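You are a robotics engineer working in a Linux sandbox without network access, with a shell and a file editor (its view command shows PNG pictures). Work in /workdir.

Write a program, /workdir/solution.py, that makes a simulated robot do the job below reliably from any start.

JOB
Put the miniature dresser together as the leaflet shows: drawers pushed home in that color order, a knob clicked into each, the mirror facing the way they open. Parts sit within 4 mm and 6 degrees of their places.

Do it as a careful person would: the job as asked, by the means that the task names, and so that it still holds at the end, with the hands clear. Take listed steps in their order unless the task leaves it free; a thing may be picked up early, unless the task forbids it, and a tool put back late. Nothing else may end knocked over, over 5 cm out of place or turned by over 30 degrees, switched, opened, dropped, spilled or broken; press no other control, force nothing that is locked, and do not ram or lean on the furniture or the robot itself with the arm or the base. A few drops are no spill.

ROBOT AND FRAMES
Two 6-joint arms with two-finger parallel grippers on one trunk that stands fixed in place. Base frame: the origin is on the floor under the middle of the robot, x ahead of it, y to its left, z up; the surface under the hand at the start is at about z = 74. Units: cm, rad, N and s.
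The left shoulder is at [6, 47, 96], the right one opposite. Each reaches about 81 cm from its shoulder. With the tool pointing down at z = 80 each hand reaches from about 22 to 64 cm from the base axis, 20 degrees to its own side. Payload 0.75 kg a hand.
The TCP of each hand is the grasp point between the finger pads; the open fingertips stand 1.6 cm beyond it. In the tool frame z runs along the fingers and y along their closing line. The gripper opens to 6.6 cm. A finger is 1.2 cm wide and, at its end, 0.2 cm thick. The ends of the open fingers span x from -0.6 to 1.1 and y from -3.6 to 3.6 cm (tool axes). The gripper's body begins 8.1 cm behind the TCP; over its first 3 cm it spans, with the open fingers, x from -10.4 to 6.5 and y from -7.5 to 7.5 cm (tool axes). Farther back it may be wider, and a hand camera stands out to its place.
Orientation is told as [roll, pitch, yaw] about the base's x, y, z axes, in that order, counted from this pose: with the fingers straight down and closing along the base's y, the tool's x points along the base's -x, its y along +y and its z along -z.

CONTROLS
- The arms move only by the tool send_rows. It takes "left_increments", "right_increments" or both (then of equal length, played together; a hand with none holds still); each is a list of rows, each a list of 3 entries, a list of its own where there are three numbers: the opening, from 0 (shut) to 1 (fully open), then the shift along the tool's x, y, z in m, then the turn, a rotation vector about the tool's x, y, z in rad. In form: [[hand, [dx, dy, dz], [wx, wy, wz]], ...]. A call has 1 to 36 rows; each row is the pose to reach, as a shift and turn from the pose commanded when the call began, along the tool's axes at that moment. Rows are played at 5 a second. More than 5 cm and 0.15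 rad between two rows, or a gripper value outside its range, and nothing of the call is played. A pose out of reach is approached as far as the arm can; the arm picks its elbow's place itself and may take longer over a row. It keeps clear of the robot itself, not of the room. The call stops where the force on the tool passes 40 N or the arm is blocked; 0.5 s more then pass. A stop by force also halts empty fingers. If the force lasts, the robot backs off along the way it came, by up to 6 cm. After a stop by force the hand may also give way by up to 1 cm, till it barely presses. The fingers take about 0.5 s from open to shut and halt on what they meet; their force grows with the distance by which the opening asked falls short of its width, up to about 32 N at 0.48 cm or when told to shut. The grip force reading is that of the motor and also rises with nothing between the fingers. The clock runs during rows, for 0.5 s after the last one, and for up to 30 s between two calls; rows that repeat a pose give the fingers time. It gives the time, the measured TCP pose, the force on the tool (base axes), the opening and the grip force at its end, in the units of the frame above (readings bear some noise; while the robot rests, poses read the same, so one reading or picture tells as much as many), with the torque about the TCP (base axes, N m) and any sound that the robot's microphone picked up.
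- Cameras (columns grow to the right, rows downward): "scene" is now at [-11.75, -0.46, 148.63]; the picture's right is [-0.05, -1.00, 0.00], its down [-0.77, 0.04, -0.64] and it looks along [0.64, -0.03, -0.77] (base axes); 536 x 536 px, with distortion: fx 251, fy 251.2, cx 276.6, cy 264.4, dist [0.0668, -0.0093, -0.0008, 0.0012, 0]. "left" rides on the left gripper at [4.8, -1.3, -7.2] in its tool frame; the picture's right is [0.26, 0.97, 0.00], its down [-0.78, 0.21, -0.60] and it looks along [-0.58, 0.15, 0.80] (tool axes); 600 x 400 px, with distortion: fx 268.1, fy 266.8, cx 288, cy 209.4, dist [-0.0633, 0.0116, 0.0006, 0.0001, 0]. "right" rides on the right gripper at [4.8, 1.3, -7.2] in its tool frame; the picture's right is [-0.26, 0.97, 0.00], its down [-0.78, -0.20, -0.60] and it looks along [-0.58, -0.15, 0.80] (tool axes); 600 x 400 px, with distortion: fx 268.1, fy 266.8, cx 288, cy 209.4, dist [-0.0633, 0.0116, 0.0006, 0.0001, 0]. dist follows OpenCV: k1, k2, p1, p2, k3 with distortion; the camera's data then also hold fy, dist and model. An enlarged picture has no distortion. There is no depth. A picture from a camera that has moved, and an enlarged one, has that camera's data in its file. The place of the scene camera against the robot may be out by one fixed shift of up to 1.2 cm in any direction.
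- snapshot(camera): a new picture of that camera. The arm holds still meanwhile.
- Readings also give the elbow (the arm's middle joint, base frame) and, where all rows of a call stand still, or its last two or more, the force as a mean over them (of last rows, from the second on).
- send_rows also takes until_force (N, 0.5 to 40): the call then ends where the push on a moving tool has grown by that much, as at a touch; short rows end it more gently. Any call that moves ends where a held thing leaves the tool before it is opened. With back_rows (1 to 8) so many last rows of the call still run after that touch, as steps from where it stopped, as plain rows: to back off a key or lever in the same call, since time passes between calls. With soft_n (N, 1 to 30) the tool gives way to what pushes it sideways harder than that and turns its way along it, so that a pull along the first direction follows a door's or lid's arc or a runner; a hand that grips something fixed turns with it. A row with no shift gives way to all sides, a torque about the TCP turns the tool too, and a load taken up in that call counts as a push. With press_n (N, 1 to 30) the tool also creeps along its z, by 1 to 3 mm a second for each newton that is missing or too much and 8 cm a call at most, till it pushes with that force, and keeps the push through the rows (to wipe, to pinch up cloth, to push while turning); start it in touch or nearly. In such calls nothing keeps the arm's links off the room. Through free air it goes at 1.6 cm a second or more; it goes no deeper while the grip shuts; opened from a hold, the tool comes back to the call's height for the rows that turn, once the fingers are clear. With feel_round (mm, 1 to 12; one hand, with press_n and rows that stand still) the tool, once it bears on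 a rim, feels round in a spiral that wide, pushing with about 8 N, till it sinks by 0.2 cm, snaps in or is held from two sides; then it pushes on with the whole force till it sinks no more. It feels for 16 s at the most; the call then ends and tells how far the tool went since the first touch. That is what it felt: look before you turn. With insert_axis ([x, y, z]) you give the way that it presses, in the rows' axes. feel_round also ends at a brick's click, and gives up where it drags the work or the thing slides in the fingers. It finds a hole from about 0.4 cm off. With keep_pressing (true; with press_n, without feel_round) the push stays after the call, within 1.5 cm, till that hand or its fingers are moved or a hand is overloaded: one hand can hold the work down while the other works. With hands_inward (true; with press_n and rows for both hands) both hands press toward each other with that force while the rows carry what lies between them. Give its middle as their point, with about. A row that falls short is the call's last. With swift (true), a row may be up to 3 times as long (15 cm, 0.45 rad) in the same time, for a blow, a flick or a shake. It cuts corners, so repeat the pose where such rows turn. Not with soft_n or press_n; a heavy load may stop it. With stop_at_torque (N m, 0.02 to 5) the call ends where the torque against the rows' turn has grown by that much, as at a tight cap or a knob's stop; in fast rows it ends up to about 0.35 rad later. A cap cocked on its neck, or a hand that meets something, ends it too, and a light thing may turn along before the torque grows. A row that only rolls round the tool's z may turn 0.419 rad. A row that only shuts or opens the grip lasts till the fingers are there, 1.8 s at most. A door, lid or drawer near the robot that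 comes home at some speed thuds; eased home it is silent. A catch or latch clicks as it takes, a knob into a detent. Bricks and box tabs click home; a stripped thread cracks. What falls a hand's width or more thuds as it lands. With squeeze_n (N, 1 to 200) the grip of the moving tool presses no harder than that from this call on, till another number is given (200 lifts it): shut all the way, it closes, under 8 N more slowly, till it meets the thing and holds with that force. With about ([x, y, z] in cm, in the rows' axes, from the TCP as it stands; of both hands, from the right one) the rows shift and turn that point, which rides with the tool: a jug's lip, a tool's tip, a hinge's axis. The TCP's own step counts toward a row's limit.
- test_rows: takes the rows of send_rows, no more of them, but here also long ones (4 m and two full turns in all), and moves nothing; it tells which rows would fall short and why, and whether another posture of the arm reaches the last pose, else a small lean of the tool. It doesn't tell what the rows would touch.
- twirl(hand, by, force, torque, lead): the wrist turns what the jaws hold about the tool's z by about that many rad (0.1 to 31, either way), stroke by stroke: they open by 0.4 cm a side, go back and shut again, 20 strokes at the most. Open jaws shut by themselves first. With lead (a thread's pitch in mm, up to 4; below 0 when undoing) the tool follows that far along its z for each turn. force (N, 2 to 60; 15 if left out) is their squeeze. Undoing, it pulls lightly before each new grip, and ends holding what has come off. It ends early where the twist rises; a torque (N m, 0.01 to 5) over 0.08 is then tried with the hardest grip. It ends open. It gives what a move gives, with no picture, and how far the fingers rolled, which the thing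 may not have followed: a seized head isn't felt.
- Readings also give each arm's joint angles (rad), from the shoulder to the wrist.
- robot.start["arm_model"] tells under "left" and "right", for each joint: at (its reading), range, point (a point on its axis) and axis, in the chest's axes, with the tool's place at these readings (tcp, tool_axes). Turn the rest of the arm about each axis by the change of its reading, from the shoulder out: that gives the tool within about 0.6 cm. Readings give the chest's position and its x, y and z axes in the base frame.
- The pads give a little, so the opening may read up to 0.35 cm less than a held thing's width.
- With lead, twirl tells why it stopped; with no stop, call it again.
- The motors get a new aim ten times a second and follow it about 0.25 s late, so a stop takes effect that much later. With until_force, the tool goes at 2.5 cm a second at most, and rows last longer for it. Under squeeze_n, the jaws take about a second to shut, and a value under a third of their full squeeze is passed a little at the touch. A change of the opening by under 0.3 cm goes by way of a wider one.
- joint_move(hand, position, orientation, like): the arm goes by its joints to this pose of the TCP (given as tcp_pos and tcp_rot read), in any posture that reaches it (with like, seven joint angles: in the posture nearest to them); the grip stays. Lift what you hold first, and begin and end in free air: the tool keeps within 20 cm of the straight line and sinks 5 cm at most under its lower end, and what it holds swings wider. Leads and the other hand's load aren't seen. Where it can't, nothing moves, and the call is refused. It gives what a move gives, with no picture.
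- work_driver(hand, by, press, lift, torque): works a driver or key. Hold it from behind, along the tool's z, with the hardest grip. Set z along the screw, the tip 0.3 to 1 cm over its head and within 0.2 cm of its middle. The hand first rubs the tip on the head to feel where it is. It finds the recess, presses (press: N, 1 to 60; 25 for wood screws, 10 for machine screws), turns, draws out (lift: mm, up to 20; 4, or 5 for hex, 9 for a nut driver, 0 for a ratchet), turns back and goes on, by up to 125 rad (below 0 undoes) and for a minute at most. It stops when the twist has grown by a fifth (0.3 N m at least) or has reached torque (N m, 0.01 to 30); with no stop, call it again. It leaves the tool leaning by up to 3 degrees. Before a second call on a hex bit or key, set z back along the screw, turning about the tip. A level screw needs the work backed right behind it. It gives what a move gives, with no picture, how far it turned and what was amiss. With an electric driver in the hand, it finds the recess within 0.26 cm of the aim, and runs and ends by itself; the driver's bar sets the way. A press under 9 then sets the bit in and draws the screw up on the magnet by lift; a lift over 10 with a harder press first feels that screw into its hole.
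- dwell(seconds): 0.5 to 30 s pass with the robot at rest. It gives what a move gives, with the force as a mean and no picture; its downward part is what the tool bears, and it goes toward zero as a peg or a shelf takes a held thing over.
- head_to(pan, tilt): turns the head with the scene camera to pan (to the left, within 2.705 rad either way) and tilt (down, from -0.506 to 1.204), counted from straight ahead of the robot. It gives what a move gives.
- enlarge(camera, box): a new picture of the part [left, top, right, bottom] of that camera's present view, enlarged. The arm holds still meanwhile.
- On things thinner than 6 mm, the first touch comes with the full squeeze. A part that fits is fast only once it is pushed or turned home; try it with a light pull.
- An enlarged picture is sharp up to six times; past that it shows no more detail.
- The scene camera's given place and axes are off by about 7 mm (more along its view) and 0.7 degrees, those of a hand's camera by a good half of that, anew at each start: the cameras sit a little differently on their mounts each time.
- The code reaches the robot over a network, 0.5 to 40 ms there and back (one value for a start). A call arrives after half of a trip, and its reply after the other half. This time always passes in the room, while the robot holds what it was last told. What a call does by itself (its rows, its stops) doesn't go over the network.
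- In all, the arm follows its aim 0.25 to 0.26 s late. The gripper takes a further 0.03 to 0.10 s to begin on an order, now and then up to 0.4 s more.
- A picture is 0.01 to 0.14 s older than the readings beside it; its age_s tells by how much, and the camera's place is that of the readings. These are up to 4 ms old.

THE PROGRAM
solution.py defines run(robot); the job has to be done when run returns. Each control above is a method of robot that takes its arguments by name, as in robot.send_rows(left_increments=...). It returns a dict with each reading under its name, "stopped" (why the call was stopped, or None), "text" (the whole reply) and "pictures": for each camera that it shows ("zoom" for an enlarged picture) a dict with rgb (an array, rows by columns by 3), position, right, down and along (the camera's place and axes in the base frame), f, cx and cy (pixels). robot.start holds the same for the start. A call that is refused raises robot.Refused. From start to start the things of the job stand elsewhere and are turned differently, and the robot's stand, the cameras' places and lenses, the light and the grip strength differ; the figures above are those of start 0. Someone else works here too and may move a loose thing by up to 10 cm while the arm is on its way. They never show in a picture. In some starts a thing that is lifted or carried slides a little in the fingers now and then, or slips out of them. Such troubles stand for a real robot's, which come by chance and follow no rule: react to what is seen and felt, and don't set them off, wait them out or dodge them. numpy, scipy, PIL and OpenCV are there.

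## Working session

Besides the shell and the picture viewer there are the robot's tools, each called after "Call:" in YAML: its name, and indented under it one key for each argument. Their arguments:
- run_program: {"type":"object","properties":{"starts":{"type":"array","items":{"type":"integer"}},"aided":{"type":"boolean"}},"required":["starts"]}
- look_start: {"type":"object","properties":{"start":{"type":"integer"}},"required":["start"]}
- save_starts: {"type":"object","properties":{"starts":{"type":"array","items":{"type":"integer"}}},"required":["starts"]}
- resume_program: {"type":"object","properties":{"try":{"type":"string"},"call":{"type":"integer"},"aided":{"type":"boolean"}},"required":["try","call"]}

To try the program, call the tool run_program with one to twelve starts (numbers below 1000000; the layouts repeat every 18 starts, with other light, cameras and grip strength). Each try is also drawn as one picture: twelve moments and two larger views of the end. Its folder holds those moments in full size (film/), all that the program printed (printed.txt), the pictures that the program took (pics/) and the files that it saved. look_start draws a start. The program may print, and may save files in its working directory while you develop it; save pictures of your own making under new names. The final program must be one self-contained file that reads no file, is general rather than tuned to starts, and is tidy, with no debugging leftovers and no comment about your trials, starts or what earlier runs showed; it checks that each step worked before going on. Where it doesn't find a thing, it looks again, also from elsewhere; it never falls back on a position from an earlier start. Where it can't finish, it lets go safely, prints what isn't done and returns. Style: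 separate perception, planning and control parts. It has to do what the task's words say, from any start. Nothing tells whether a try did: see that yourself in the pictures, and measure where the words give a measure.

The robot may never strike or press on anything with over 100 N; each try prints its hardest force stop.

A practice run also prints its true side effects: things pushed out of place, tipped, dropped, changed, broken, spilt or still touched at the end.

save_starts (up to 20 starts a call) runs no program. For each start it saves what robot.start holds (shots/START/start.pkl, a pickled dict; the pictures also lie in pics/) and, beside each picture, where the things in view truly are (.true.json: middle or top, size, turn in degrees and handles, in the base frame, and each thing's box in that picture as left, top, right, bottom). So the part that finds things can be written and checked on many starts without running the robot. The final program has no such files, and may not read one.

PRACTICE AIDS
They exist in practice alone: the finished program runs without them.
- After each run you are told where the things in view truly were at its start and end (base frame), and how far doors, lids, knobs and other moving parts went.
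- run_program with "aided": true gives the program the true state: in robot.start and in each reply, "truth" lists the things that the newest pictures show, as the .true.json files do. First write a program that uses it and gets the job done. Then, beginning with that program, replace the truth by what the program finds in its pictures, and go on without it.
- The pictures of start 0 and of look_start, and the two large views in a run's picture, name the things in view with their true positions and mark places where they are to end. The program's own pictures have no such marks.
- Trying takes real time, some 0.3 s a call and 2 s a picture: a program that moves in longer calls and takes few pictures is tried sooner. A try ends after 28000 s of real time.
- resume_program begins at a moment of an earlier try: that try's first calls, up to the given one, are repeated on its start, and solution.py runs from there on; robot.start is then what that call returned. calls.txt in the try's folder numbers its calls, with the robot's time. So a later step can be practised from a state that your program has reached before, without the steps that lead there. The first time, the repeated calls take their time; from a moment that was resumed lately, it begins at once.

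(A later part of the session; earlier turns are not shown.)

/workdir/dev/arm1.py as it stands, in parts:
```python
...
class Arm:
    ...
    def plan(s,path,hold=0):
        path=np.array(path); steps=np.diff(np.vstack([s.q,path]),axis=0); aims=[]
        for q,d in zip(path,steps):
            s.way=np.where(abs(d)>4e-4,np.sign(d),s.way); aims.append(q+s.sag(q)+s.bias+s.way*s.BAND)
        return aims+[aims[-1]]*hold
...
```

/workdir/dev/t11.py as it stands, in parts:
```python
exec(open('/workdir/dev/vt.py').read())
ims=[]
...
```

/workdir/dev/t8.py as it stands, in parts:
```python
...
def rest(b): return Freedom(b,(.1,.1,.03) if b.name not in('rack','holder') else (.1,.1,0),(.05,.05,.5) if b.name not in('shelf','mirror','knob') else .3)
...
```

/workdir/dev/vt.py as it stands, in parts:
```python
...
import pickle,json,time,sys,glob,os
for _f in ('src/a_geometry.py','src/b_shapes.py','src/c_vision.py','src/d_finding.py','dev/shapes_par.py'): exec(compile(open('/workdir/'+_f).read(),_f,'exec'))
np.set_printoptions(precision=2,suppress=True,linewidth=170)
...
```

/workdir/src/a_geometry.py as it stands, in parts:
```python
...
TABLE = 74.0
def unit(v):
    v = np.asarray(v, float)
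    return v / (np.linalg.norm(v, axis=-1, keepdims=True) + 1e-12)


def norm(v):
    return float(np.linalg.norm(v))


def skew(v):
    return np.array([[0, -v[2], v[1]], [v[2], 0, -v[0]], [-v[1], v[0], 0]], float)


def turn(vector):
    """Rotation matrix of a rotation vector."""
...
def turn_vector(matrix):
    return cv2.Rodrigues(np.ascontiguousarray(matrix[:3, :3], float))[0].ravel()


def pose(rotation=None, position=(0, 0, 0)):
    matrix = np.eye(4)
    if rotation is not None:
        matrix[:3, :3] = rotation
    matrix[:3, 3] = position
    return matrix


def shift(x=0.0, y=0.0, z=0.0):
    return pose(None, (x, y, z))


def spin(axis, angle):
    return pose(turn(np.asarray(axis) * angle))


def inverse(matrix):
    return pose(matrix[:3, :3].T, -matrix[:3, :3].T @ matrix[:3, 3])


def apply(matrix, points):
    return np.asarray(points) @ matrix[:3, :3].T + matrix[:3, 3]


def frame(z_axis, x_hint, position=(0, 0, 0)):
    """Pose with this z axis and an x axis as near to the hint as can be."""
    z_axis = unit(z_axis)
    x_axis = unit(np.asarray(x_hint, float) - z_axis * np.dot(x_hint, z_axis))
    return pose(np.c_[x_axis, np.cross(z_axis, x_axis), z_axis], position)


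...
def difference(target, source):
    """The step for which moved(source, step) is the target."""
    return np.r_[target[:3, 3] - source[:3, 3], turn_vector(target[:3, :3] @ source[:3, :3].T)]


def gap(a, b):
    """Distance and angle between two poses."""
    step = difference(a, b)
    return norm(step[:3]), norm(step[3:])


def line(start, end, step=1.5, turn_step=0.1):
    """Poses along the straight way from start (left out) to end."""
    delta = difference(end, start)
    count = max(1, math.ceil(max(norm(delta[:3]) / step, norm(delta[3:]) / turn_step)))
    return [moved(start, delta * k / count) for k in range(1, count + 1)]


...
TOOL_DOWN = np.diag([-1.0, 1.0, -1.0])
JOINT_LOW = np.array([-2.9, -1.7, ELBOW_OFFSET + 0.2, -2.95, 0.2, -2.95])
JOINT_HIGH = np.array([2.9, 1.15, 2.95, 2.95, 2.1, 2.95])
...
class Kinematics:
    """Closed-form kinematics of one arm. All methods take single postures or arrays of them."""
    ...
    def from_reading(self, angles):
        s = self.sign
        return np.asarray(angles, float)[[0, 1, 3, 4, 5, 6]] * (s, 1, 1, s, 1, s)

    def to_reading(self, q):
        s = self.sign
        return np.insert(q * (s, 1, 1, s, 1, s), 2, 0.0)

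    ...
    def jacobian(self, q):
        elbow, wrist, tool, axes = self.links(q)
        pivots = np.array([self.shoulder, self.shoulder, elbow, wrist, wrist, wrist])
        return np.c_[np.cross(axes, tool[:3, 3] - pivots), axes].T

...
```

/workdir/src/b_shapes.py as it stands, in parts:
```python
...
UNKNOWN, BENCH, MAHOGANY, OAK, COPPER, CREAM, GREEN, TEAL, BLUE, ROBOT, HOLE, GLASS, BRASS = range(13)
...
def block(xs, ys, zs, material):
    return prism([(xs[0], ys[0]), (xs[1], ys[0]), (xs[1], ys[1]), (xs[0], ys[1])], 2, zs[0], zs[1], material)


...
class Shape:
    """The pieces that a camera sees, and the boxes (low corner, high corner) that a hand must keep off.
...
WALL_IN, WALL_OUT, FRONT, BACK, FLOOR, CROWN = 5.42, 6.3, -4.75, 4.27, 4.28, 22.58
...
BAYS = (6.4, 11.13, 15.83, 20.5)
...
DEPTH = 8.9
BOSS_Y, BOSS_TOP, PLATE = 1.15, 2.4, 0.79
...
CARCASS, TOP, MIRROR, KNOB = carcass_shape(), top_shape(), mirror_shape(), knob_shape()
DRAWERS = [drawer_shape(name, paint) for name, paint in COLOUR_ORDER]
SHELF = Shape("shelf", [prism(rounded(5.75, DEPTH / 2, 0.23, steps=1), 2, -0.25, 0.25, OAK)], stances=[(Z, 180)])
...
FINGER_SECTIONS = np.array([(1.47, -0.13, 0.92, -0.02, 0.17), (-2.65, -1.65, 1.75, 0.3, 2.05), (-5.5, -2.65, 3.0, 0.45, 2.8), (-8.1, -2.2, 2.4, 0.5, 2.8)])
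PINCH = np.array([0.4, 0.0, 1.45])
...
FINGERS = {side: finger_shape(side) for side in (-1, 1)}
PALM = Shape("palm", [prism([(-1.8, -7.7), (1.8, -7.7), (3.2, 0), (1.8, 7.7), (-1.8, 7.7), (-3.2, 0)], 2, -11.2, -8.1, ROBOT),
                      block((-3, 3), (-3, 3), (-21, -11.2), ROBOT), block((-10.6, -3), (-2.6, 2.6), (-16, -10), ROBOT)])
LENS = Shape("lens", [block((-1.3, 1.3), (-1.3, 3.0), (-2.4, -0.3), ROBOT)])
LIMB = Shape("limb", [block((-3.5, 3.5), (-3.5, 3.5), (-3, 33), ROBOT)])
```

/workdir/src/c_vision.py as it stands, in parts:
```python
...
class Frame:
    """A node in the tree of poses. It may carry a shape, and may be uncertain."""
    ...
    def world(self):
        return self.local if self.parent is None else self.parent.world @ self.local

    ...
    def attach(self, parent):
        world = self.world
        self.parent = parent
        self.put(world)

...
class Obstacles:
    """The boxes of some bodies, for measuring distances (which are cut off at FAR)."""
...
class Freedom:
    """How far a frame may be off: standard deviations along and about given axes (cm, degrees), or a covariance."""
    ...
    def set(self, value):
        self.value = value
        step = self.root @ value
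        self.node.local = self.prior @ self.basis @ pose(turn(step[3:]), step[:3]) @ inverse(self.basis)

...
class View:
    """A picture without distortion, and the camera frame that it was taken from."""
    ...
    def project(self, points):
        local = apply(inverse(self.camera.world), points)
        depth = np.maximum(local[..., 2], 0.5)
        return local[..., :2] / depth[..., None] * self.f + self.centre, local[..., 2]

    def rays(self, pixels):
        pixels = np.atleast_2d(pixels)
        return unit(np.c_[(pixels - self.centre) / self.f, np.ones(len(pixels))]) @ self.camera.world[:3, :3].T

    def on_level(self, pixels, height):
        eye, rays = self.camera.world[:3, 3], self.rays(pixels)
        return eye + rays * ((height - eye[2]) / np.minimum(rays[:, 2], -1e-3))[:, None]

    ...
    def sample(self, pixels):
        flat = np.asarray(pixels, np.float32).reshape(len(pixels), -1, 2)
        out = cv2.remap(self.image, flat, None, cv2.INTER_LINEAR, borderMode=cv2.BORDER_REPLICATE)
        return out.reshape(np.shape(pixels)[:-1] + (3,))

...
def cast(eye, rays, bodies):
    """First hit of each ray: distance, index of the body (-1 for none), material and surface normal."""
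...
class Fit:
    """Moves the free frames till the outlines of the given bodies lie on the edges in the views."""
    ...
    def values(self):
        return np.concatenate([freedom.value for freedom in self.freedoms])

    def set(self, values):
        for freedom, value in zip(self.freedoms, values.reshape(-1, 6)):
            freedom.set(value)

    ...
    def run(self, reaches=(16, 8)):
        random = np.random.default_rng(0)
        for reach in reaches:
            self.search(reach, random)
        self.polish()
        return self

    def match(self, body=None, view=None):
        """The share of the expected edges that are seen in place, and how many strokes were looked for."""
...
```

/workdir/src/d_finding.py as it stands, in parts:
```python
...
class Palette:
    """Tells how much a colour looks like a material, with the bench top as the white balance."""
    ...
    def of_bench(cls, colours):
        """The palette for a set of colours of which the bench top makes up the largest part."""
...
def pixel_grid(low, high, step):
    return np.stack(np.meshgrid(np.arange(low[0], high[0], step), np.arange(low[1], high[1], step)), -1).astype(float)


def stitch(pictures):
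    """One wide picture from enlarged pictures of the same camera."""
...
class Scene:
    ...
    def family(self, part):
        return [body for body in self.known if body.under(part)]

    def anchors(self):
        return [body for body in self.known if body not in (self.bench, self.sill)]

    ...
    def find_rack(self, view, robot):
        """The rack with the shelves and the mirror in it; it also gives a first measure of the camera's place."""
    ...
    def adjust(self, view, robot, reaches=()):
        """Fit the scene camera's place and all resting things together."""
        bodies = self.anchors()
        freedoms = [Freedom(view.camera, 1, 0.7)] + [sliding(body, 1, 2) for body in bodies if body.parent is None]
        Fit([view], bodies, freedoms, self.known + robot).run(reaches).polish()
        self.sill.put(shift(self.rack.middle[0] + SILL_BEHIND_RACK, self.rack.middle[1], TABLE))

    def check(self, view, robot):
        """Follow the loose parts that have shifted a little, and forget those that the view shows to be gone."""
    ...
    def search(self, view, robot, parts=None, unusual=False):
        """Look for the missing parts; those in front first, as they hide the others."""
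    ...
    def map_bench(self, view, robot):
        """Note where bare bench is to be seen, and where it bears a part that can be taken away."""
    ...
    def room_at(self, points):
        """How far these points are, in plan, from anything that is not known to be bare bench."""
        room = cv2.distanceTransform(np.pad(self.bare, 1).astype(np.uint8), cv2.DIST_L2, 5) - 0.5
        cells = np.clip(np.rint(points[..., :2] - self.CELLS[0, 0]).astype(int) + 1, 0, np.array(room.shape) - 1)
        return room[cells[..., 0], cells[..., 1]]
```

```bash
cd /workdir; cat > src/e_planning.py <<'E'


# ======================================================================================
# Planning: free space, grips and moves
# ======================================================================================

CLUTTER_HEIGHT = 7.5
BACK_OFF = 4.5
CHASSIS = Frame(np.eye(4), None, Shape("chassis", [block((-20, 11.5), (-70, 70), (40, 83), ROBOT)]))
MOUNT_TIPS = np.array([(-10.6, y, z) for y in (-2.6, 2.6) for z in (-16, -10)] + [(0, y, -11.2) for y in (-7.7, 7.7)])


def hand_balls(width):
    """The hand as balls (x, y, z, radius) in the tool frame; the fingers are points along their edges."""
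    sections = np.vstack([(1.55, -0.35, 1.0, 0.0, 0.25), FINGER_SECTIONS[1:]])[::-1]
    balls = []
    for z in (1.55, 0.8, 0.0, -1.0, -2.0, -3.2, -4.6, -6.2):
        low, high, inner, outer = (np.interp(z, sections[:, 0], sections[:, k]) for k in range(1, 5))
        balls += [(x, side * (width / 2 + y), z, 0) for side in (-1, 1)
                  for x, y in ((low, inner), (high, inner), (low, outer), (high, outer), ((low + high) / 2, outer))]
    balls += [(0, y, -10, 2.3) for y in (-6, -4, 4, 6)] + [(x, y, -10, 2.3) for x in (-1.5, 1.5) for y in (-2, 0, 2)]
    balls += [(0, 0, z, 4.2) for z in (-13.5, -17, -20)]
    balls += [(x, y, z, 2.5) for x, z in ((-5.5, -12.5), (-8.6, -11.8), (-8.6, -14.2), (4.7, -9)) for y in (-1.2, 1.2)]
    return np.array(balls, float)


def arm_balls(model, postures, carried):
    """Centres (..., n, 3) and radii of the balls that ride on the tool, followed by those of the forearm."""
    elbow, wrist, tool, _ = model.links(postures)
    riding = np.einsum("...ij,nj->...ni", tool[..., :3, :3], carried[:, :3]) + tool[..., None, :3, 3]
    forearm = elbow[..., None, :] + np.linspace(0, 0.87, 8)[:, None] * (wrist - elbow)[..., None, :]
    return np.concatenate([riding, forearm], -2), np.r_[carried[:, 3], np.full(8, 4.0)]


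def skin(bodies, spacing=2.4):
    """Points all over the boxes of some bodies."""
    points = []
    for body in bodies:
        for low, high in body.shape.boxes:
            counts = np.ceil((high - low) / spacing).astype(int) + 1
            grid = np.stack(np.meshgrid(*(np.linspace(a, b, n) for a, b, n in zip(low, high, counts))), -1).reshape(-1, 3)
            points.append(apply(body.world, grid[((grid == low) | (grid == high)).any(1)]))
    points = np.vstack(points)
    return points[np.unique(np.rint(points / (0.3 * spacing)), axis=0, return_index=True)[1]]


def strain(model, postures):
    """A cost that is near 0 for easy postures, rises toward the joints' limits and is infinite beyond them."""
    margin = np.minimum(postures - JOINT_LOW, JOINT_HIGH - postures)
    elbow, wrist, tool, _ = model.links(postures)
    tips = np.einsum("...ij,nj->...ni", tool[..., :3, :3], MOUNT_TIPS) + (tool[..., :3, 3] - wrist)[..., None, :]
    back = unit(elbow - wrist)[..., None, :]
    apart = np.linalg.norm(tips - back * np.maximum((tips * back).sum(-1, keepdims=True), 0), axis=-1).min(-1)
    cost = 2 * np.exp(-np.maximum(margin, 0) / (0.1, 0.1, 0.2, 0.1, 0.15, 0.1)).sum(-1) + np.exp(-np.maximum(apart - 4, 0))
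    return np.where((margin > 0).all(-1) & (apart > 4), cost, np.inf)


class Space:
    """The room that one arm has among some bodies and the other arm, with a finger opening and perhaps a load."""

    def __init__(self, model, bodies, width, other=None, load=None):
        self.model, self.other = model, other
        self.obstacles = Obstacles([*bodies, CHASSIS])
        self.carried = hand_balls(width)
        if load is not None:
            self.carried = np.vstack([self.carried, np.insert(load, 3, 0, 1)])

    def clearance(self, postures):
        centres, radii = arm_balls(self.model, postures, self.carried)
        nearest = (self.obstacles.distance(centres) - radii).min(-1)
        if self.other is not None:
            for centre, radius in zip(*self.other):
                if np.linalg.norm(np.clip(centre, centres.min((0, 1)), centres.max((0, 1))) - centre) < 14:
                    nearest = np.minimum(nearest, (np.linalg.norm(centres - centre, axis=-1) - radii).min(-1) - radius - 1)
        return nearest

    def dense(self, corners, step=3.0, turn_step=0.115):
        """Postures along straight joint moves through the corners, near enough together to be rows."""
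        path = [corners[0]]
        for start, end in zip(corners, corners[1:]):
            shares = np.linspace(0, 1, 25)
            tools = self.model.tool(start + shares[:, None] * (end - start))
            cosines = (np.einsum("nij,nij->n", tools[1:, :3, :3], tools[:-1, :3, :3]) - 1) / 2
            lengths = np.maximum(np.linalg.norm(np.diff(tools[:, :3, 3], axis=0), axis=1) / step, np.arccos(np.clip(cosines, -1, 1)) / turn_step)
            lengths = np.r_[0, np.cumsum(np.maximum(lengths, np.abs(end - start).max() / 24 / 0.2) + 1e-6)]
            marks = np.linspace(0, lengths[-1], math.ceil(lengths[-1]) + 1)[1:]
            path += list(start + np.interp(marks, lengths, shares)[:, None] * (end - start))
        return np.array(path)

    def free(self, path, ends, margin):
        """Whether a path keeps the margin, and stays above low clutter, except as it leaves and nears its ends."""
        if not np.isfinite(strain(self.model, path[1:])).all():
            return False
        tools = self.model.tool(path)
        away = [np.linalg.norm(tools[:, :3, 3] - tools[k, :3, 3], axis=1) for k in (0, -1)]
        aside = np.min([np.linalg.norm(tools[:, :2, 3] - tools[k, :2, 3], axis=1) for k in (0, -1)], 0)
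        lowest = (tools[:, 2, :3] @ self.carried[:, :3].T - self.carried[:, 3]).min(1) + tools[:, 2, 3]
        if ((lowest < TABLE + CLUTTER_HEIGHT) & (aside > 4)).any():
            return False
        needed = np.minimum(margin, np.minimum(*(end - 0.2 + 0.15 * distance for end, distance in zip(ends, away))))
        return all((self.clearance(path[k::3]) >= needed[k::3]).all() for k in range(min(3, len(path))))

    def raised(self, posture):
        """Postures above and behind this one."""
        tool = self.model.tool(posture)
        inward = unit((self.model.shoulder - tool[:3, 3]) * (1, 1, 0))
        steps = [Z * 5, Z * 10, Z * 16, -tool[:3, 2] * 6, -tool[:3, 2] * 12, Z * 10 + inward * 4, Z * 18 + inward * 8, Z * 26 + inward * 12]
        postures, reached = self.model.solve(np.array([shift(*step) @ tool for step in steps]))
        return [q for q in postures[reached] if np.abs(q - posture).max() < 1.2]

    def route(self, start, goal):
        """A free path of postures from start to goal, or None."""
        ends = self.clearance(np.array([start, goal]))
        options = [[q for q in (start, a, b, goal) if q is not None]
                   for a in [None, *self.raised(start)] for b in [None, *self.raised(goal)]]
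        random = np.random.default_rng(0)
        for corners in [options[k] for k in random.integers(len(options), size=160)]:
            middle = (corners[1] + corners[-2]) / 2 + random.normal((0, -0.3, 0, 0, 0, 0), (0.3, 0.25, 0.3, 0.4, 0.4, 0.4))
            options.append(corners[:len(corners) // 2] + [middle] + corners[len(corners) // 2:])
        options.sort(key=lambda corners: np.linalg.norm(np.diff(corners, axis=0) * (1, 1, 1, 0.4, 0.5, 0.3), axis=1).sum() + 0.15 * len(corners))
        for margin in (2.5, 1.3):
            for corners in options:
                path = self.dense(corners)
                if self.free(path, ends, margin):
                    return path
        return None

    def straight(self, tools):
        """The postures for a row of tool poses, or None if the arm cannot run through them."""
        postures, reached = self.model.solve(np.array(tools))
        smooth = len(tools) < 2 or np.abs(np.diff(postures, axis=0)).max() < 0.6
        return postures if reached.all() and smooth and np.isfinite(strain(self.model, postures)).all() else None


class Grip:
    """A way to hold a part: the tool's pose in the part's frame, the width held and the opening to come with."""

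    def __init__(self, tool, width, opening, cost):
        self.tool, self.width, self.opening, self.cost = tool, width, opening, cost


def pinches(spots, closing, approach, tilts, width, opening, depth=0.7, view=0.4, cost=0.0):
    """Grips at these spots, leaning about the closing line. `view` is the cost of having the camera on the lower side."""
    grips = []
    for spot, tilt, side in itertools.product(spots, np.radians(tilts), (-1, 1)):
        along = turn(closing * tilt) @ approach
        tool = frame(along, np.cross(side * closing, along))
        tool[:3, 3] = spot - tool[:3, :3] @ (PINCH[0], 0, PINCH[2] - depth)
        lower = np.sign(round(tool[:3, 0] @ approach, 3))
        grips.append(Grip(tool, width, opening, cost + 0.8 * tilt ** 2 + 0.5 * (abs(view) + view * lower)))
    return grips


def grips_of(shape):
    """All the ways in which a part of this shape may be held, but for its symmetry."""
    some, many = range(-45, 46, 15), range(-70, 71, 10)
    if shape is SHELF:
        return pinches([(0, 1.3 - DEPTH / 2, 0)], Z, Y, range(-40, 41, 10), 0.5, 2.2)
    if shape is KNOB:
        return pinches([(0, 0, 1.15)], X, -Z, many, 1.7, 3.4, 0.5, -0.6)
    if shape is TOP:
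        return pinches([(0, BOSS_Y, 1.6)], Y, -Z, range(-50, 51, 10), 2.3, 4.2, 0.4)
    if shape is MIRROR:
        return pinches([(0, 0, 6.6)], Y, -Z, many, 0.75, 2.6) + pinches([(0, 0, 4.63)], X, -Z, many, 5.8, 6.6, 0.3, cost=2)
    if shape is CARCASS:
        walls = (-5.86, 5.86)
        return (pinches([(x, FRONT + 1.5, z) for x in walls for z in BAYS[1:3]], X, Y, some, 0.88, 3.0, view=0)
                + pinches([(x, 0, CROWN - 1.5) for x in walls], X, -Z, some, 0.88, 3.0, view=0)
                + pinches([(0, BACK + 0.25, CROWN - 1.5)], Y, -Z, some, 0.5, 2.6, view=0))
    return pinches([(0, 0.55, 0)], Z, Y, range(-40, 41, 10), 4.0, 5.8, 0.5)


def twins_of(shape):
    """The turns that leave a shape as it is."""
    if shape is SHELF:
        return np.array([np.eye(4)] + [spin(axis, np.pi) for axis in (X, Y, Z)])
    if shape is KNOB:
        return np.array([spin(Z, angle) for angle in np.arange(16) * np.pi / 8])
    return np.eye(4)[None]


class Place:
    """A pose for a part. It gets there, and away, by a vertical stroke of this length."""

    def __init__(self, world, stroke, cost=0.0):
        self.world, self.stroke, self.cost = world, stroke, cost


class Move:
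    """One pick and place. The poses are those twins of the part's poses that the grip refers to."""

    def __init__(self, arm, grip, start, place, end, last):
        self.arm, self.grip, self.start, self.place, self.end, self.last = arm, grip, start, place, end, last


class MovePlanner:
    """Chooses arm and grip for bringing a part to one of some places, by way of other places if need be."""

    REGRIP = 4.0
    WEIGHT = {CARCASS: 0.4}

    def __init__(self, scene, arms, part, grips=None):
        self.part, self.arms, self.twins = part, arms, twins_of(part.shape)
        self.family = scene.family(part)
        self.others = [body for body in scene.known if body not in self.family]
        own = Obstacles(self.family)
        self.grips = []
        for grip in grips or grips_of(part.shape):
            balls = hand_balls(grip.opening)
            if (own.distance(apply(part.world @ grip.tool, balls[:, :3])) - balls[:, 3]).min() > 0.05:
                self.grips.append(grip)
        self.tools = np.array([grip.tool for grip in self.grips])

    def postures(self, place):
        """Postures at the grip, backed off and lifted: (arm, grip, twin, 3, 6)."""
        tools = (place.world @ self.twins)[None] @ self.tools[:, None]
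        stages = np.stack([tools, tools @ shift(z=-BACK_OFF), shift(z=place.stroke) @ tools], -3)
        return np.array([arm.model.solve(stages)[0] for arm in self.arms])

    def reach_costs(self, place):
        postures = self.postures(place)
        costs = np.array([strain(arm.model, q).max(-1) for arm, q in zip(self.arms, postures)])
        costs[np.ptp(postures, axis=-2).max(-1) > 1.0] = np.inf
        if self.part.shape in self.WEIGHT:
            tools, middle = place.world @ self.tools, apply(place.world, (0, 0.8, 12))
            lever = np.abs((np.cross(middle - tools[:, :3, 3], Z) * tools[:, :3, 1]).sum(1))
            costs += np.where(lever < 7, 0.02 * lever ** 2, np.inf)[:, None]
        return costs

    def room_costs(self, place, costs):
        """The reach costs, with those of tight or blocked grips raised."""
        postures = self.postures(place)
        for a, arm in enumerate(self.arms):
            for opening in {grip.opening for grip in self.grips}:
                chosen = np.isfinite(costs[a]) & np.array([grip.opening == opening for grip in self.grips])[:, None]
                if chosen.any():
                    room = Space(arm.model, self.others, opening).clearance(postures[a][chosen].reshape(-1, 6)).reshape(-1, 3).min(1)
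                    costs[a][chosen] += np.where(room > 0.08, 1.5 * np.exp(-np.maximum(room, 0) / 0.5), np.inf)
        return costs

    def moves(self, goals, stops=(), lift=3.0):
        """The first moves of the best plans, best first."""
        places = [Place(self.part.world, lift), *goals, *stops]
        full = np.array([self.reach_costs(place) for place in places])
        extra = np.array([place.cost for place in places])
        grip_costs = np.tile([grip.cost for grip in self.grips], len(self.arms))
        is_goal, checked = np.array([place in goals for place in places]), set()
        while True:
            table = full.min(-1).reshape(len(places), -1)
            remaining, rounds = np.where(is_goal, extra, np.inf), []
            for _ in range(3 if stops else 1):
                arrival = table + remaining[:, None]
                arrival[0] = np.inf
                totals = table + arrival.min(0) + grip_costs
                rounds.append((totals.argmin(1), arrival.argmin(0)))
                remaining = np.where(is_goal, extra, totals.min(1) + self.REGRIP + extra)
            if not np.isfinite(remaining[0]):
                return
            chain = [0]
            for best_grip, best_place in reversed(rounds):
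                if not is_goal[chain[-1]]:
                    chain.append(best_place[best_grip[chain[-1]]])
            if set(chain) <= checked:
                a, g = divmod(rounds[-1][0][0], len(self.grips))
                start, end = (places[k].world @ self.twins[full[k, a, g].argmin()] for k in chain[:2])
                yield Move(self.arms[a], self.grips[g], start, places[chain[1]], end, bool(is_goal[chain[1]]))
                full[chain[1], a, g] = np.inf
            for k in set(chain) - checked:
                full[k] = self.room_costs(places[k], full[k])
                checked.add(k)


def swing(space, hull, grip, start, end):
    """Tool poses that carry the carcass low over the bench between two resting poses, never face down; or None."""
    random = np.random.default_rng(0)
    whole = turn_vector(end[:3, :3] @ start[:3, :3].T)
    turns = [whole] + [whole - 2 * np.pi * unit(whole)] * (norm(whole) > 2.2)
    first, final = (apply(matrix, CARCASS.centre)[:2] for matrix in (start, end))
    plans = [(0.3 * height + 0.1 * norm(aside) + abs(share - 0.5), vector, height, (first + final) / 2 + aside, share)
             for vector in turns for height in (2.0, 4.0, 7.0, 11.0)
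             for aside, share in [(np.zeros(2), 0.5), *zip(random.normal(0, 6, (40, 2)), random.choice([0, 0.15, 0.35, 0.5, 0.65, 0.85, 1], 40))]]
    for _, vector, height, via, share in sorted(plans, key=lambda plan: plan[0]):
        keys = np.array([(*first, 0, 0), (*first, 0, height), (*via, share, height), (*final, 1, height), (*final, 1, 2.0)])
        poses = []
        for a, b in zip(keys, keys[1:]):
            count = math.ceil(max(norm(b[:2] - a[:2]) / 1.6, abs(b[3] - a[3]) / 1.0, abs(b[2] - a[2]) * norm(vector) / 0.08))
            for x, y, done, lifted in np.linspace(a, b, count + 1)[1:]:
                rotation = turn(vector * done) @ start[:3, :3]
                middle = rotation @ CARCASS.centre
                poses.append(pose(rotation, (x - middle[0], y - middle[1], TABLE + lifted - (hull @ rotation[2]).min())))
        poses = np.array(poses)
        postures = space.straight(poses @ grip.tool)
        if postures is not None and (poses[:, 2, 1] < max(0.06, start[2, 1] + 0.01)).all():
            needed = np.minimum(1.2, space.clearance(postures[:1])[0] - 0.3 + 0.2 * np.arange(len(poses)))
            if all((space.clearance(postures[k::4]) > needed[k::4]).all() for k in range(min(4, len(poses)))):
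                return poses
    return None


def viewpoints(space, mount, target, distances=(16, 21, 27)):
    """Free postures from which the hand's camera sees a point in the upper half of its picture, easiest first."""
    tools = []
    aim = turn(X * -0.25)
    for distance, rise, bearing, roll in itertools.product(distances, (45, 62, 80), range(0, 360, 30), range(0, 360, 45)):
        rise, bearing, roll = np.radians([rise, bearing, roll])
        sight = -np.array([math.cos(rise) * math.cos(bearing), math.cos(rise) * math.sin(bearing), math.sin(rise)])
        tools.append(frame(sight, np.cross(sight, Z), target - distance * sight) @ spin(Z, roll) @ pose(aim) @ inverse(mount))
    postures = space.model.solve(np.array(tools))[0]
    costs = strain(space.model, postures) + 0.1 * np.abs(postures[:, [3, 5]]).sum(1)
    order = np.argsort(costs)[:min(240, np.isfinite(costs).sum())]
    return postures[order][space.clearance(postures[order]) > 3.0] if len(order) else postures[:0]
E
cat > src/f_control.py <<'E'


# ======================================================================================
# Control: the arms and the cameras
# ======================================================================================

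class Setback(Exception):
    """A step did not go as planned; the scene has to be looked at anew."""


class Calibration(Kinematics):
    """Where the hand truly is for given joint readings, learnt from its camera by a Kalman filter.

    The state holds the joints' offsets, a shift of the shoulder, an offset at the fingertips and a
    local error, which fades as the arm moves on.
    """

    JOINTS, BASE, TIP, LOCAL = slice(0, 6), slice(6, 9), slice(9, 15), slice(15, 21)
    SPREAD = np.r_[0.02, 0.02, 0.02, 0.045, 0.045, 0.045, 1.0, 1.0, 0.4, [0.12] * 3, [0.008] * 3, [0.14] * 3, [0.006] * 3]

    def __init__(self, side, chest):
        super().__init__(side, chest)
        self.state, self.doubt = np.zeros(21), np.diag(self.SPREAD ** 2)

    def corrections(self):
        tip, local = self.state[self.TIP], self.state[self.LOCAL]
        return pose(turn(tip[3:]), tip[:3]), turn(local[3:]), local[:3] + self.state[self.BASE]

    def links(self, q):
        elbow, wrist, tool, axes = super().links(q + self.state[self.JOINTS])
        tip, rotation, step = self.corrections()
        tool = tool @ tip
        tool[..., :3, :3], tool[..., :3, 3] = rotation @ tool[..., :3, :3], tool[..., :3, 3] + step
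        return elbow + step, wrist + step, tool, axes

    def solve(self, tool):
        tip, rotation, step = self.corrections()
        tool = np.array(tool, float)
        tool[..., :3, :3], tool[..., :3, 3] = rotation.T @ tool[..., :3, :3], tool[..., :3, 3] - step
        q = super().solve(tool @ inverse(tip))[0] - self.state[self.JOINTS]
        return q, ((q > JOINT_LOW) & (q < JOINT_HIGH)).all(-1)

    def slopes(self, q):
        return np.hstack([self.jacobian(q), np.eye(6, 3), np.kron(np.eye(2), self.tool(q)[:3, :3]), np.eye(6)])

    def covariance(self, q):
        slopes = self.slopes(q)
        return slopes @ self.doubt @ slopes.T

    def drift(self, travel):
        """The joints have moved by so much (rad)."""
        kept = np.ones(21)
        kept[self.LOCAL] = math.exp(-travel / 0.8)
        self.state, self.doubt = self.state * kept, self.doubt * np.outer(kept, kept) + np.diag(self.SPREAD ** 2 * (1 - kept ** 2))

    def loosen(self, factor):
        """Something, such as a load, may have bent the arm by this many times the local error."""
        self.doubt[self.LOCAL, self.LOCAL] += np.diag((factor * self.SPREAD[self.LOCAL]) ** 2)

    def observe(self, q, tool, covariance):
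        """Take over a fit that began from this filter's own pose and covariance."""
        expected = self.covariance(q)
        gain = self.doubt @ self.slopes(q).T @ np.linalg.inv(expected)
        self.state = self.state + gain @ difference(tool, self.tool(q))
        self.state[self.LOCAL] += difference(tool, self.tool(q))
        self.doubt = self.doubt - gain @ (expected - covariance) @ gain.T


class Servos:
    """How far each joint stays behind its aim, from weight and friction; refined after every free move."""

    # Per joint (mrad): friction, friction per N m, sag per N m, offset.
    PRIOR = np.array([(4.5, 0, 0, 0), (6, 1.5, -2.7, 0), (5, 1.0, -2.7, 0), (5, 0, -9, 0), (3.5, 0, -6, 0), (6, 0, 0, 0)], float)
    SPREAD = np.array([(1.5, 0, 0, 1), (2, 0.6, 0.6, 2), (2, 0.6, 0.6, 2), (2, 2, 3, 1), (1.5, 1, 2, 1), (2, 0, 0, 1)], float)

    def __init__(self, motors):
        self.motors, self.load = motors, 0.0
        self.values, self.doubts = self.PRIOR.copy(), np.array([np.diag(spread ** 2) for spread in self.SPREAD])

    def features(self, q, ways):
        elbow, wrist, tool, axes = self.motors.links(q)
        shoulder = self.motors.shoulder
        pivots, torques = np.array([shoulder, shoulder, elbow, wrist, wrist, wrist]), np.zeros(6)
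        for mass, centre, joints in ((0.8, 0.2 * shoulder + 0.8 * elbow, 2), (0.7, (elbow + wrist) / 2, 3),
                                     (0.9, wrist + 9 * tool[:3, 2], 5), (self.load, tool[:3, 3], 5)):
            torques[:joints] += (axes * np.cross(centre - pivots, -0.098 * mass * Z)).sum(1)[:joints]
        return np.c_[ways, ways * np.abs(torques), torques, np.ones(6)]

    def lag(self, q, ways):
        return (self.features(q, ways) * self.values).sum(1) / 1000

    def learn(self, q, ways, lags, joints):
        features = self.features(q, ways)
        for j in np.flatnonzero(joints):
            miss, pull = 1000 * lags[j] - features[j] @ self.values[j], self.doubts[j] @ features[j]
            if abs(miss) < 12:
                gain = pull / (features[j] @ pull + 1.5 ** 2)
                self.values[j] += gain * miss
                self.doubts[j] += np.diag(self.SPREAD[j] ** 2) * 0.003 - np.outer(gain, pull)


class Arm:
    """One arm. It is told true tool poses or joint postures, and keeps frames of its parts up to date."""

    OPEN = 6.6

    def __init__(self, robot, side):
        self.robot, self.side = robot, side
        chest = robot.start["chest position"]
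        self.motors, self.model = Kinematics(side, chest), Calibration(side, chest)
        self.servos = Servos(self.motors)
        self.hand = Frame(np.eye(4), None, PALM)
        self.fingers = {way: Frame(np.eye(4), self.hand, shape) for way, shape in FINGERS.items()}
        self.limbs = [Frame(np.eye(4), None, LIMB) for _ in range(2)]
        self.q = self.motors.from_reading(robot.start[side + "_joint angles"])
        self.read(robot.start)
        self.mount = inverse(self.motors.tool(self.q)) @ camera_pose(robot.start["pictures"][side])
        self.camera = Frame(self.mount, self.hand, LENS)
        self.bodies = [self.hand, self.camera, *self.fingers.values(), *self.limbs]
        self.aim, self.ways, self.opening = self.q.copy(), np.zeros(6), self.OPEN
        self.palette = self.held = None

    @property
    def tool(self):
        return self.hand.world

    def read(self, reply):
        self.reply, self.width = reply, reply[self.side + "_gripper_width"]
        rotation = Rotation.from_euler("xyz", reply[self.side + "_tcp_rot"]).as_matrix() @ TOOL_DOWN
        self.sense(pose(rotation, reply[self.side + "_tcp_pos"]), self.motors.from_reading(reply[self.side + "_joint angles"]))

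    def sense(self, reading, coarse):
        """Take the posture from a tool pose as read, which is finer than the joint angles as read."""
        q = self.motors.solve(reading)[0]
        q = q if np.abs(q - coarse).max() < 0.02 else coarse
        self.model.drift(norm((q - self.q) * (1, 1, 1, 0.6, 0.6, 0.6)))
        self.q = q
        self.place_frames()

    def place_frames(self):
        elbow, wrist, self.hand.local, _ = self.model.links(self.q)
        for way, finger in self.fingers.items():
            finger.local = shift(y=way * self.width / 2)
        for limb, start, end in zip(self.limbs, (self.model.shoulder, elbow), (elbow, wrist)):
            limb.local = frame(end - start, (0.01, 0.02, 1), start)

    def balls(self):
        centres, radii = arm_balls(self.model, self.q, hand_balls(self.width))
        chosen = (radii > 0) | (np.arange(len(radii)) % 10 == 4) | (np.arange(len(radii)) % 10 == 9)
        return centres[chosen], np.maximum(radii[chosen], 1.2)

    def synchronise(self):
        """Make the pose that rows count from a known one."""
        tool = self.motors.tool(self.aim)
        orientation = Rotation.from_matrix(tool[:3, :3] @ TOOL_DOWN).as_euler("xyz")
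        self.read(self.robot.joint_move(hand=self.side, position=tool[:3, 3].tolist(), orientation=orientation.tolist(),
                                        like=self.motors.to_reading(self.aim).tolist()))

    def rows(self, aims):
        """Rows through these aims, with more put in where two lie too far apart; and the aims of all rows."""
        back, rows, reached = inverse(self.motors.tool(self.aim)), [], [self.aim]
        for aim in aims:
            distance, angle = gap(self.motors.tool(aim), self.motors.tool(reached[-1]))
            reached += list(np.linspace(reached[-1], aim, int(max(distance / 4.6, angle / 0.14)) + 2)[1:])
        for tool in back @ self.motors.tool(np.array(reached[1:])):
            rows.append([min(1.0, self.opening / self.OPEN), (tool[:3, 3] / 100).tolist(), turn_vector(tool).tolist()])
        return rows, reached[1:]

    def play(self, aims, **options):
        """Send the motors through these aims. Gives the reason if the robot stopped on the way."""
        while len(aims):
            rows, aims = self.rows(aims)
            reply = self.robot.send_rows(**{self.side + "_increments": rows[:36]}, **options)
            self.aim, aims = aims[:36][-1], aims[36:]
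            self.read(reply)
            if reply["stopped"]:
                self.aim, self.ways = self.q.copy(), np.zeros(6)
                return reply["stopped"]
        return None

    def aims_for(self, postures):
        """Aims that lead the joints through these postures in spite of their lag."""
        aims, last = [], self.q.copy()
        for q in postures:
            moving = np.abs(q - last) > 6e-4
            self.ways, last = np.where(moving, np.sign(q - last), self.ways), np.where(moving, q, last)
            aims.append(q + self.servos.lag(q, self.ways))
        return aims

    def follow(self, postures, free=True, **options):
        """Move through the postures. In free air a stop is a setback, and the servos' lag is learnt."""
        postures = np.vstack([self.q, postures])
        aims = self.aims_for(postures[1:])
        stopped = self.play(aims + aims[-1:], **options)
        if stopped and free:
            raise Setback(f"the {self.side} arm stopped: {stopped}")
        if free:
            lately = postures[-1] - postures[max(0, len(postures) - 4)]
            self.servos.learn(self.q, self.ways, self.aim - self.q, lately * self.ways > 0.008)
        return stopped

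    def through(self, tools, **options):
        postures, reached = self.model.solve(np.array(tools))
        if not reached.all() or np.abs(np.diff(np.vstack([self.q, postures]), axis=0)).max() > 0.8:
            raise Setback(f"the {self.side} arm cannot reach a pose")
        return self.follow(postures, **options)

    def straight(self, tool, step=2.0, **options):
        return self.through(line(self.tool, tool, step, 0.05 * step), **options)

    def nudge(self, tool, point, weights):
        """A small move toward a tool pose, by those joints that can be trusted most to make it.

        The weights (6 x 6) tell how much an error of the given point, and of the angles, matters.
        """
        lever = np.eye(6)
        lever[:3, 3:] = -skew(point - self.tool[:3, 3])
        slopes, error = weights @ lever @ self.model.jacobian(self.q), weights @ lever @ difference(tool, self.tool)
        best = (norm(error) ** 2, np.zeros(6))
        for joints in itertools.product((False, True), repeat=6):
            columns = slopes * joints
            step = np.linalg.solve(columns.T @ columns + np.eye(6) * 0.3, columns.T @ error)
            slop = np.where(step * self.ways > 0, 0.0008, 0.0025) * np.linalg.norm(columns, axis=0)
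            best = min(best, (norm(slopes @ step - error) ** 2 + norm(slop) ** 2, step), key=lambda entry: entry[0])
        step = best[1]
        if step.any():
            ways = np.where(step != 0, np.sign(step), self.ways)
            onward = self.aim + step + self.servos.lag(self.q + step, ways) - self.servos.lag(self.q, ways)
            aim = np.where(ways == self.ways, onward, self.q + step + self.servos.lag(self.q + step, ways))
            self.ways = ways
            self.play([aim, aim])
        return bool(step.any())

    def home_in(self, tool, point=None, weights=None, tolerance=0.06, tries=4):
        """Nudge till the readings show the tool at this pose."""
        weights = np.diag([1, 1, 1, 4, 4, 4.0]) if weights is None else weights
        riding = np.zeros(3) if point is None else apply(inverse(self.tool), point)
        for _ in range(tries):
            error = np.r_[apply(tool, riding) - apply(self.tool, riding), difference(tool, self.tool)[3:]]
            if norm(weights @ error) < tolerance or not self.nudge(tool, apply(self.tool, riding), weights):
                break

    def set_fingers(self, opening, squeeze=200):
        """Open or shut the fingers and wait till they rest."""
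        self.opening = opening
        for _ in range(3):
            before = self.width
            self.play([self.aim], squeeze_n=squeeze)
            if abs(self.width - before) < 0.1 or abs(self.width - opening) < 0.15:
                break


def camera_pose(picture):
    return pose(Rotation.from_matrix(np.c_[picture["right"], picture["down"], picture["along"]]).as_matrix(), picture["position"])


class Eyes:
    """Takes pictures, and brings the scene and the arms' calibration into line with them."""

    HEAD = (0.0, 0.9)
    FIELD = np.array([(x, y, TABLE) for x in (20, 62) for y in (-46, 46)] + [(56, 0, TABLE + 24), (15, 0, TABLE)], float)

    def __init__(self, robot, scene, arms):
        self.robot, self.scene, self.arms = robot, scene, arms
        self.robot_bodies = [body for arm in arms for body in arm.bodies]
        self.lenses = dict(robot.start["pictures"])
        self.camera = self.palette = None

    def scenery(self):
        return self.scene.known + self.robot_bodies

    def box(self, name, camera, points, margin):
        """The corners of these points' patch in a camera's plain picture."""
        lens, local = self.lenses[name], apply(inverse(camera.world), points)
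        plane = local[:, :2] / np.maximum(local[:, 2:], 1)
        radial = np.minimum((plane ** 2).sum(1, keepdims=True), 1.5)
        pixels = plane * (1 + lens["dist"][0] * radial + lens["dist"][1] * radial ** 2) * lens["f"] + (lens["cx"], lens["cy"])
        return pixels.min(0) - margin, pixels.max(0) + margin

    def enlarged(self, name, low, high, most=6.0):
        size = np.array(self.lenses[name]["rgb"].shape[1::-1])
        half = size / 2 * np.clip(((high - low) / size).max(), 1 / most, 1)
        middle = np.clip((low + high) / 2, half, size - half)
        return self.robot.enlarge(camera=name, box=[int(v) for v in np.rint(np.r_[middle - half, middle + half])])["pictures"]["zoom"]

    def face_bench(self):
        self.robot.head_to(pan=self.HEAD[0], tilt=self.HEAD[1])
        self.robot.dwell(seconds=0.6)
        self.camera = Frame(camera_pose(self.robot.snapshot(camera="scene")["pictures"]["scene"]))

    def panorama(self):
        low, high = self.box("scene", self.camera, self.FIELD, 4)
        side = high[1] - low[1]
        lefts = np.linspace(low[0], high[0] - side, math.ceil((high[0] - low[0]) / (0.96 * side)))
        view = View(stitch([self.enlarged("scene", np.array([left, low[1]]), np.array([left + side, high[1]])) for left in lefts]), self.camera)
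        if self.palette is None:
            spots = np.stack(np.meshgrid(np.arange(25, 50), np.arange(-35, 36), [TABLE]), -1).reshape(-1, 1, 3)
            self.palette = Palette.of_bench(view.sample(view.project(spots)[0])[:, 0])
        view.palette = self.palette
        return view

    def close_up(self, points):
        return View(self.enlarged("scene", *self.box("scene", self.camera, points, 5)), self.camera, self.palette)

    def hand_view(self, arm, points=None):
        if points is None:
            picture = self.robot.snapshot(camera=arm.side)["pictures"][arm.side]
        else:
            picture = self.enlarged(arm.side, *self.box(arm.side, arm.camera, points, 25), most=2.5)
        arm.sense(camera_pose(picture) @ inverse(arm.mount), arm.q)
        view = View(picture, arm.camera)
        grid = pixel_grid((8, 8), view.size - 8, 16).reshape(-1, 2)
        bench = (cast(arm.camera.world[:3, 3], view.rays(grid), self.scenery())[2] == BENCH) & (self.scene.room_at(view.on_level(grid, TABLE)) > 1.5)
        palette = Palette.of_bench(view.sample(grid[bench, None])[:, 0]) if bench.sum() > 60 else None
        arm.palette = view.palette = palette or arm.palette
        return view

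    def survey(self):
        """Look over the whole bench with the scene camera."""
        scene, view = self.scene, self.panorama()
        if scene.rack in scene.known:
            scene.check(view, self.robot_bodies)
            scene.search(view, self.robot_bodies, unusual=True)
        elif scene.find_rack(view, self.robot_bodies):
            scene.search(view, self.robot_bodies)
            scene.adjust(view, self.robot_bodies)
            for rider in (scene.mirror, *scene.shelves):
                rider.attach(None)
        scene.map_bench(view, self.robot_bodies)

    def find_fingers(self, arm):
        """Measure where the hand's camera sits from how it sees the fingers."""
        view = self.hand_view(arm)
        fingers = list(arm.fingers.values())
        freedom = Freedom(arm.camera, 0.25, 0.35, pivot=arm.camera.world[:3, 3])
        fit = Fit([view], fingers, [freedom], fingers).run((20, 10, 6))
        if fit.match()[0] < 0.5:
            fit.set(0 * fit.values)

    def look(self, arm, freedoms=(), close=None, detail=None):
        """Fit the hand, and other free frames, to the hand's camera and perhaps to the scene camera's close-up.

        `close` and `detail` are the points that the scene camera and the hand's camera are to enlarge.
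        """
        views = [self.hand_view(arm, detail)] + ([self.close_up(close)] if close is not None else [])
        for slack in (0.25, 4.0):
            arm.model.loosen(slack)
            hand = Freedom(arm.hand, covariance=arm.model.covariance(arm.q), pivot=arm.tool[:3, 3])
            fit = Fit(views, self.scene.anchors(), [hand, *freedoms], self.scenery()).solve()
            if fit.match(view=views[0])[0] > 0.55:
                arm.model.observe(arm.q, arm.tool, hand.root @ fit.covariance[:6, :6] @ hand.root.T)
                arm.place_frames()
                return fit
            fit.set(0 * fit.values)
        return None
E
python - <<'E'
s=open('/workdir/dev/vt.py').read()
s=s.replace("'src/d_finding.py',","'src/d_finding.py','src/e_planning.py','src/f_control.py',")
open('/workdir/dev/vt.py','w').write(s)
E
python -c "exec(open('/workdir/dev/vt.py').read()); print([(s.name,len(grips_of(s))) for s in (SHELF,KNOB,TOP,MIRROR,CARCASS,DRAWERS[0])])"
```

```text
[('shelf', 18), ('knob', 30), ('top', 22), ('mirror', 60), ('carcass', 98), ('cream', 18)]
```

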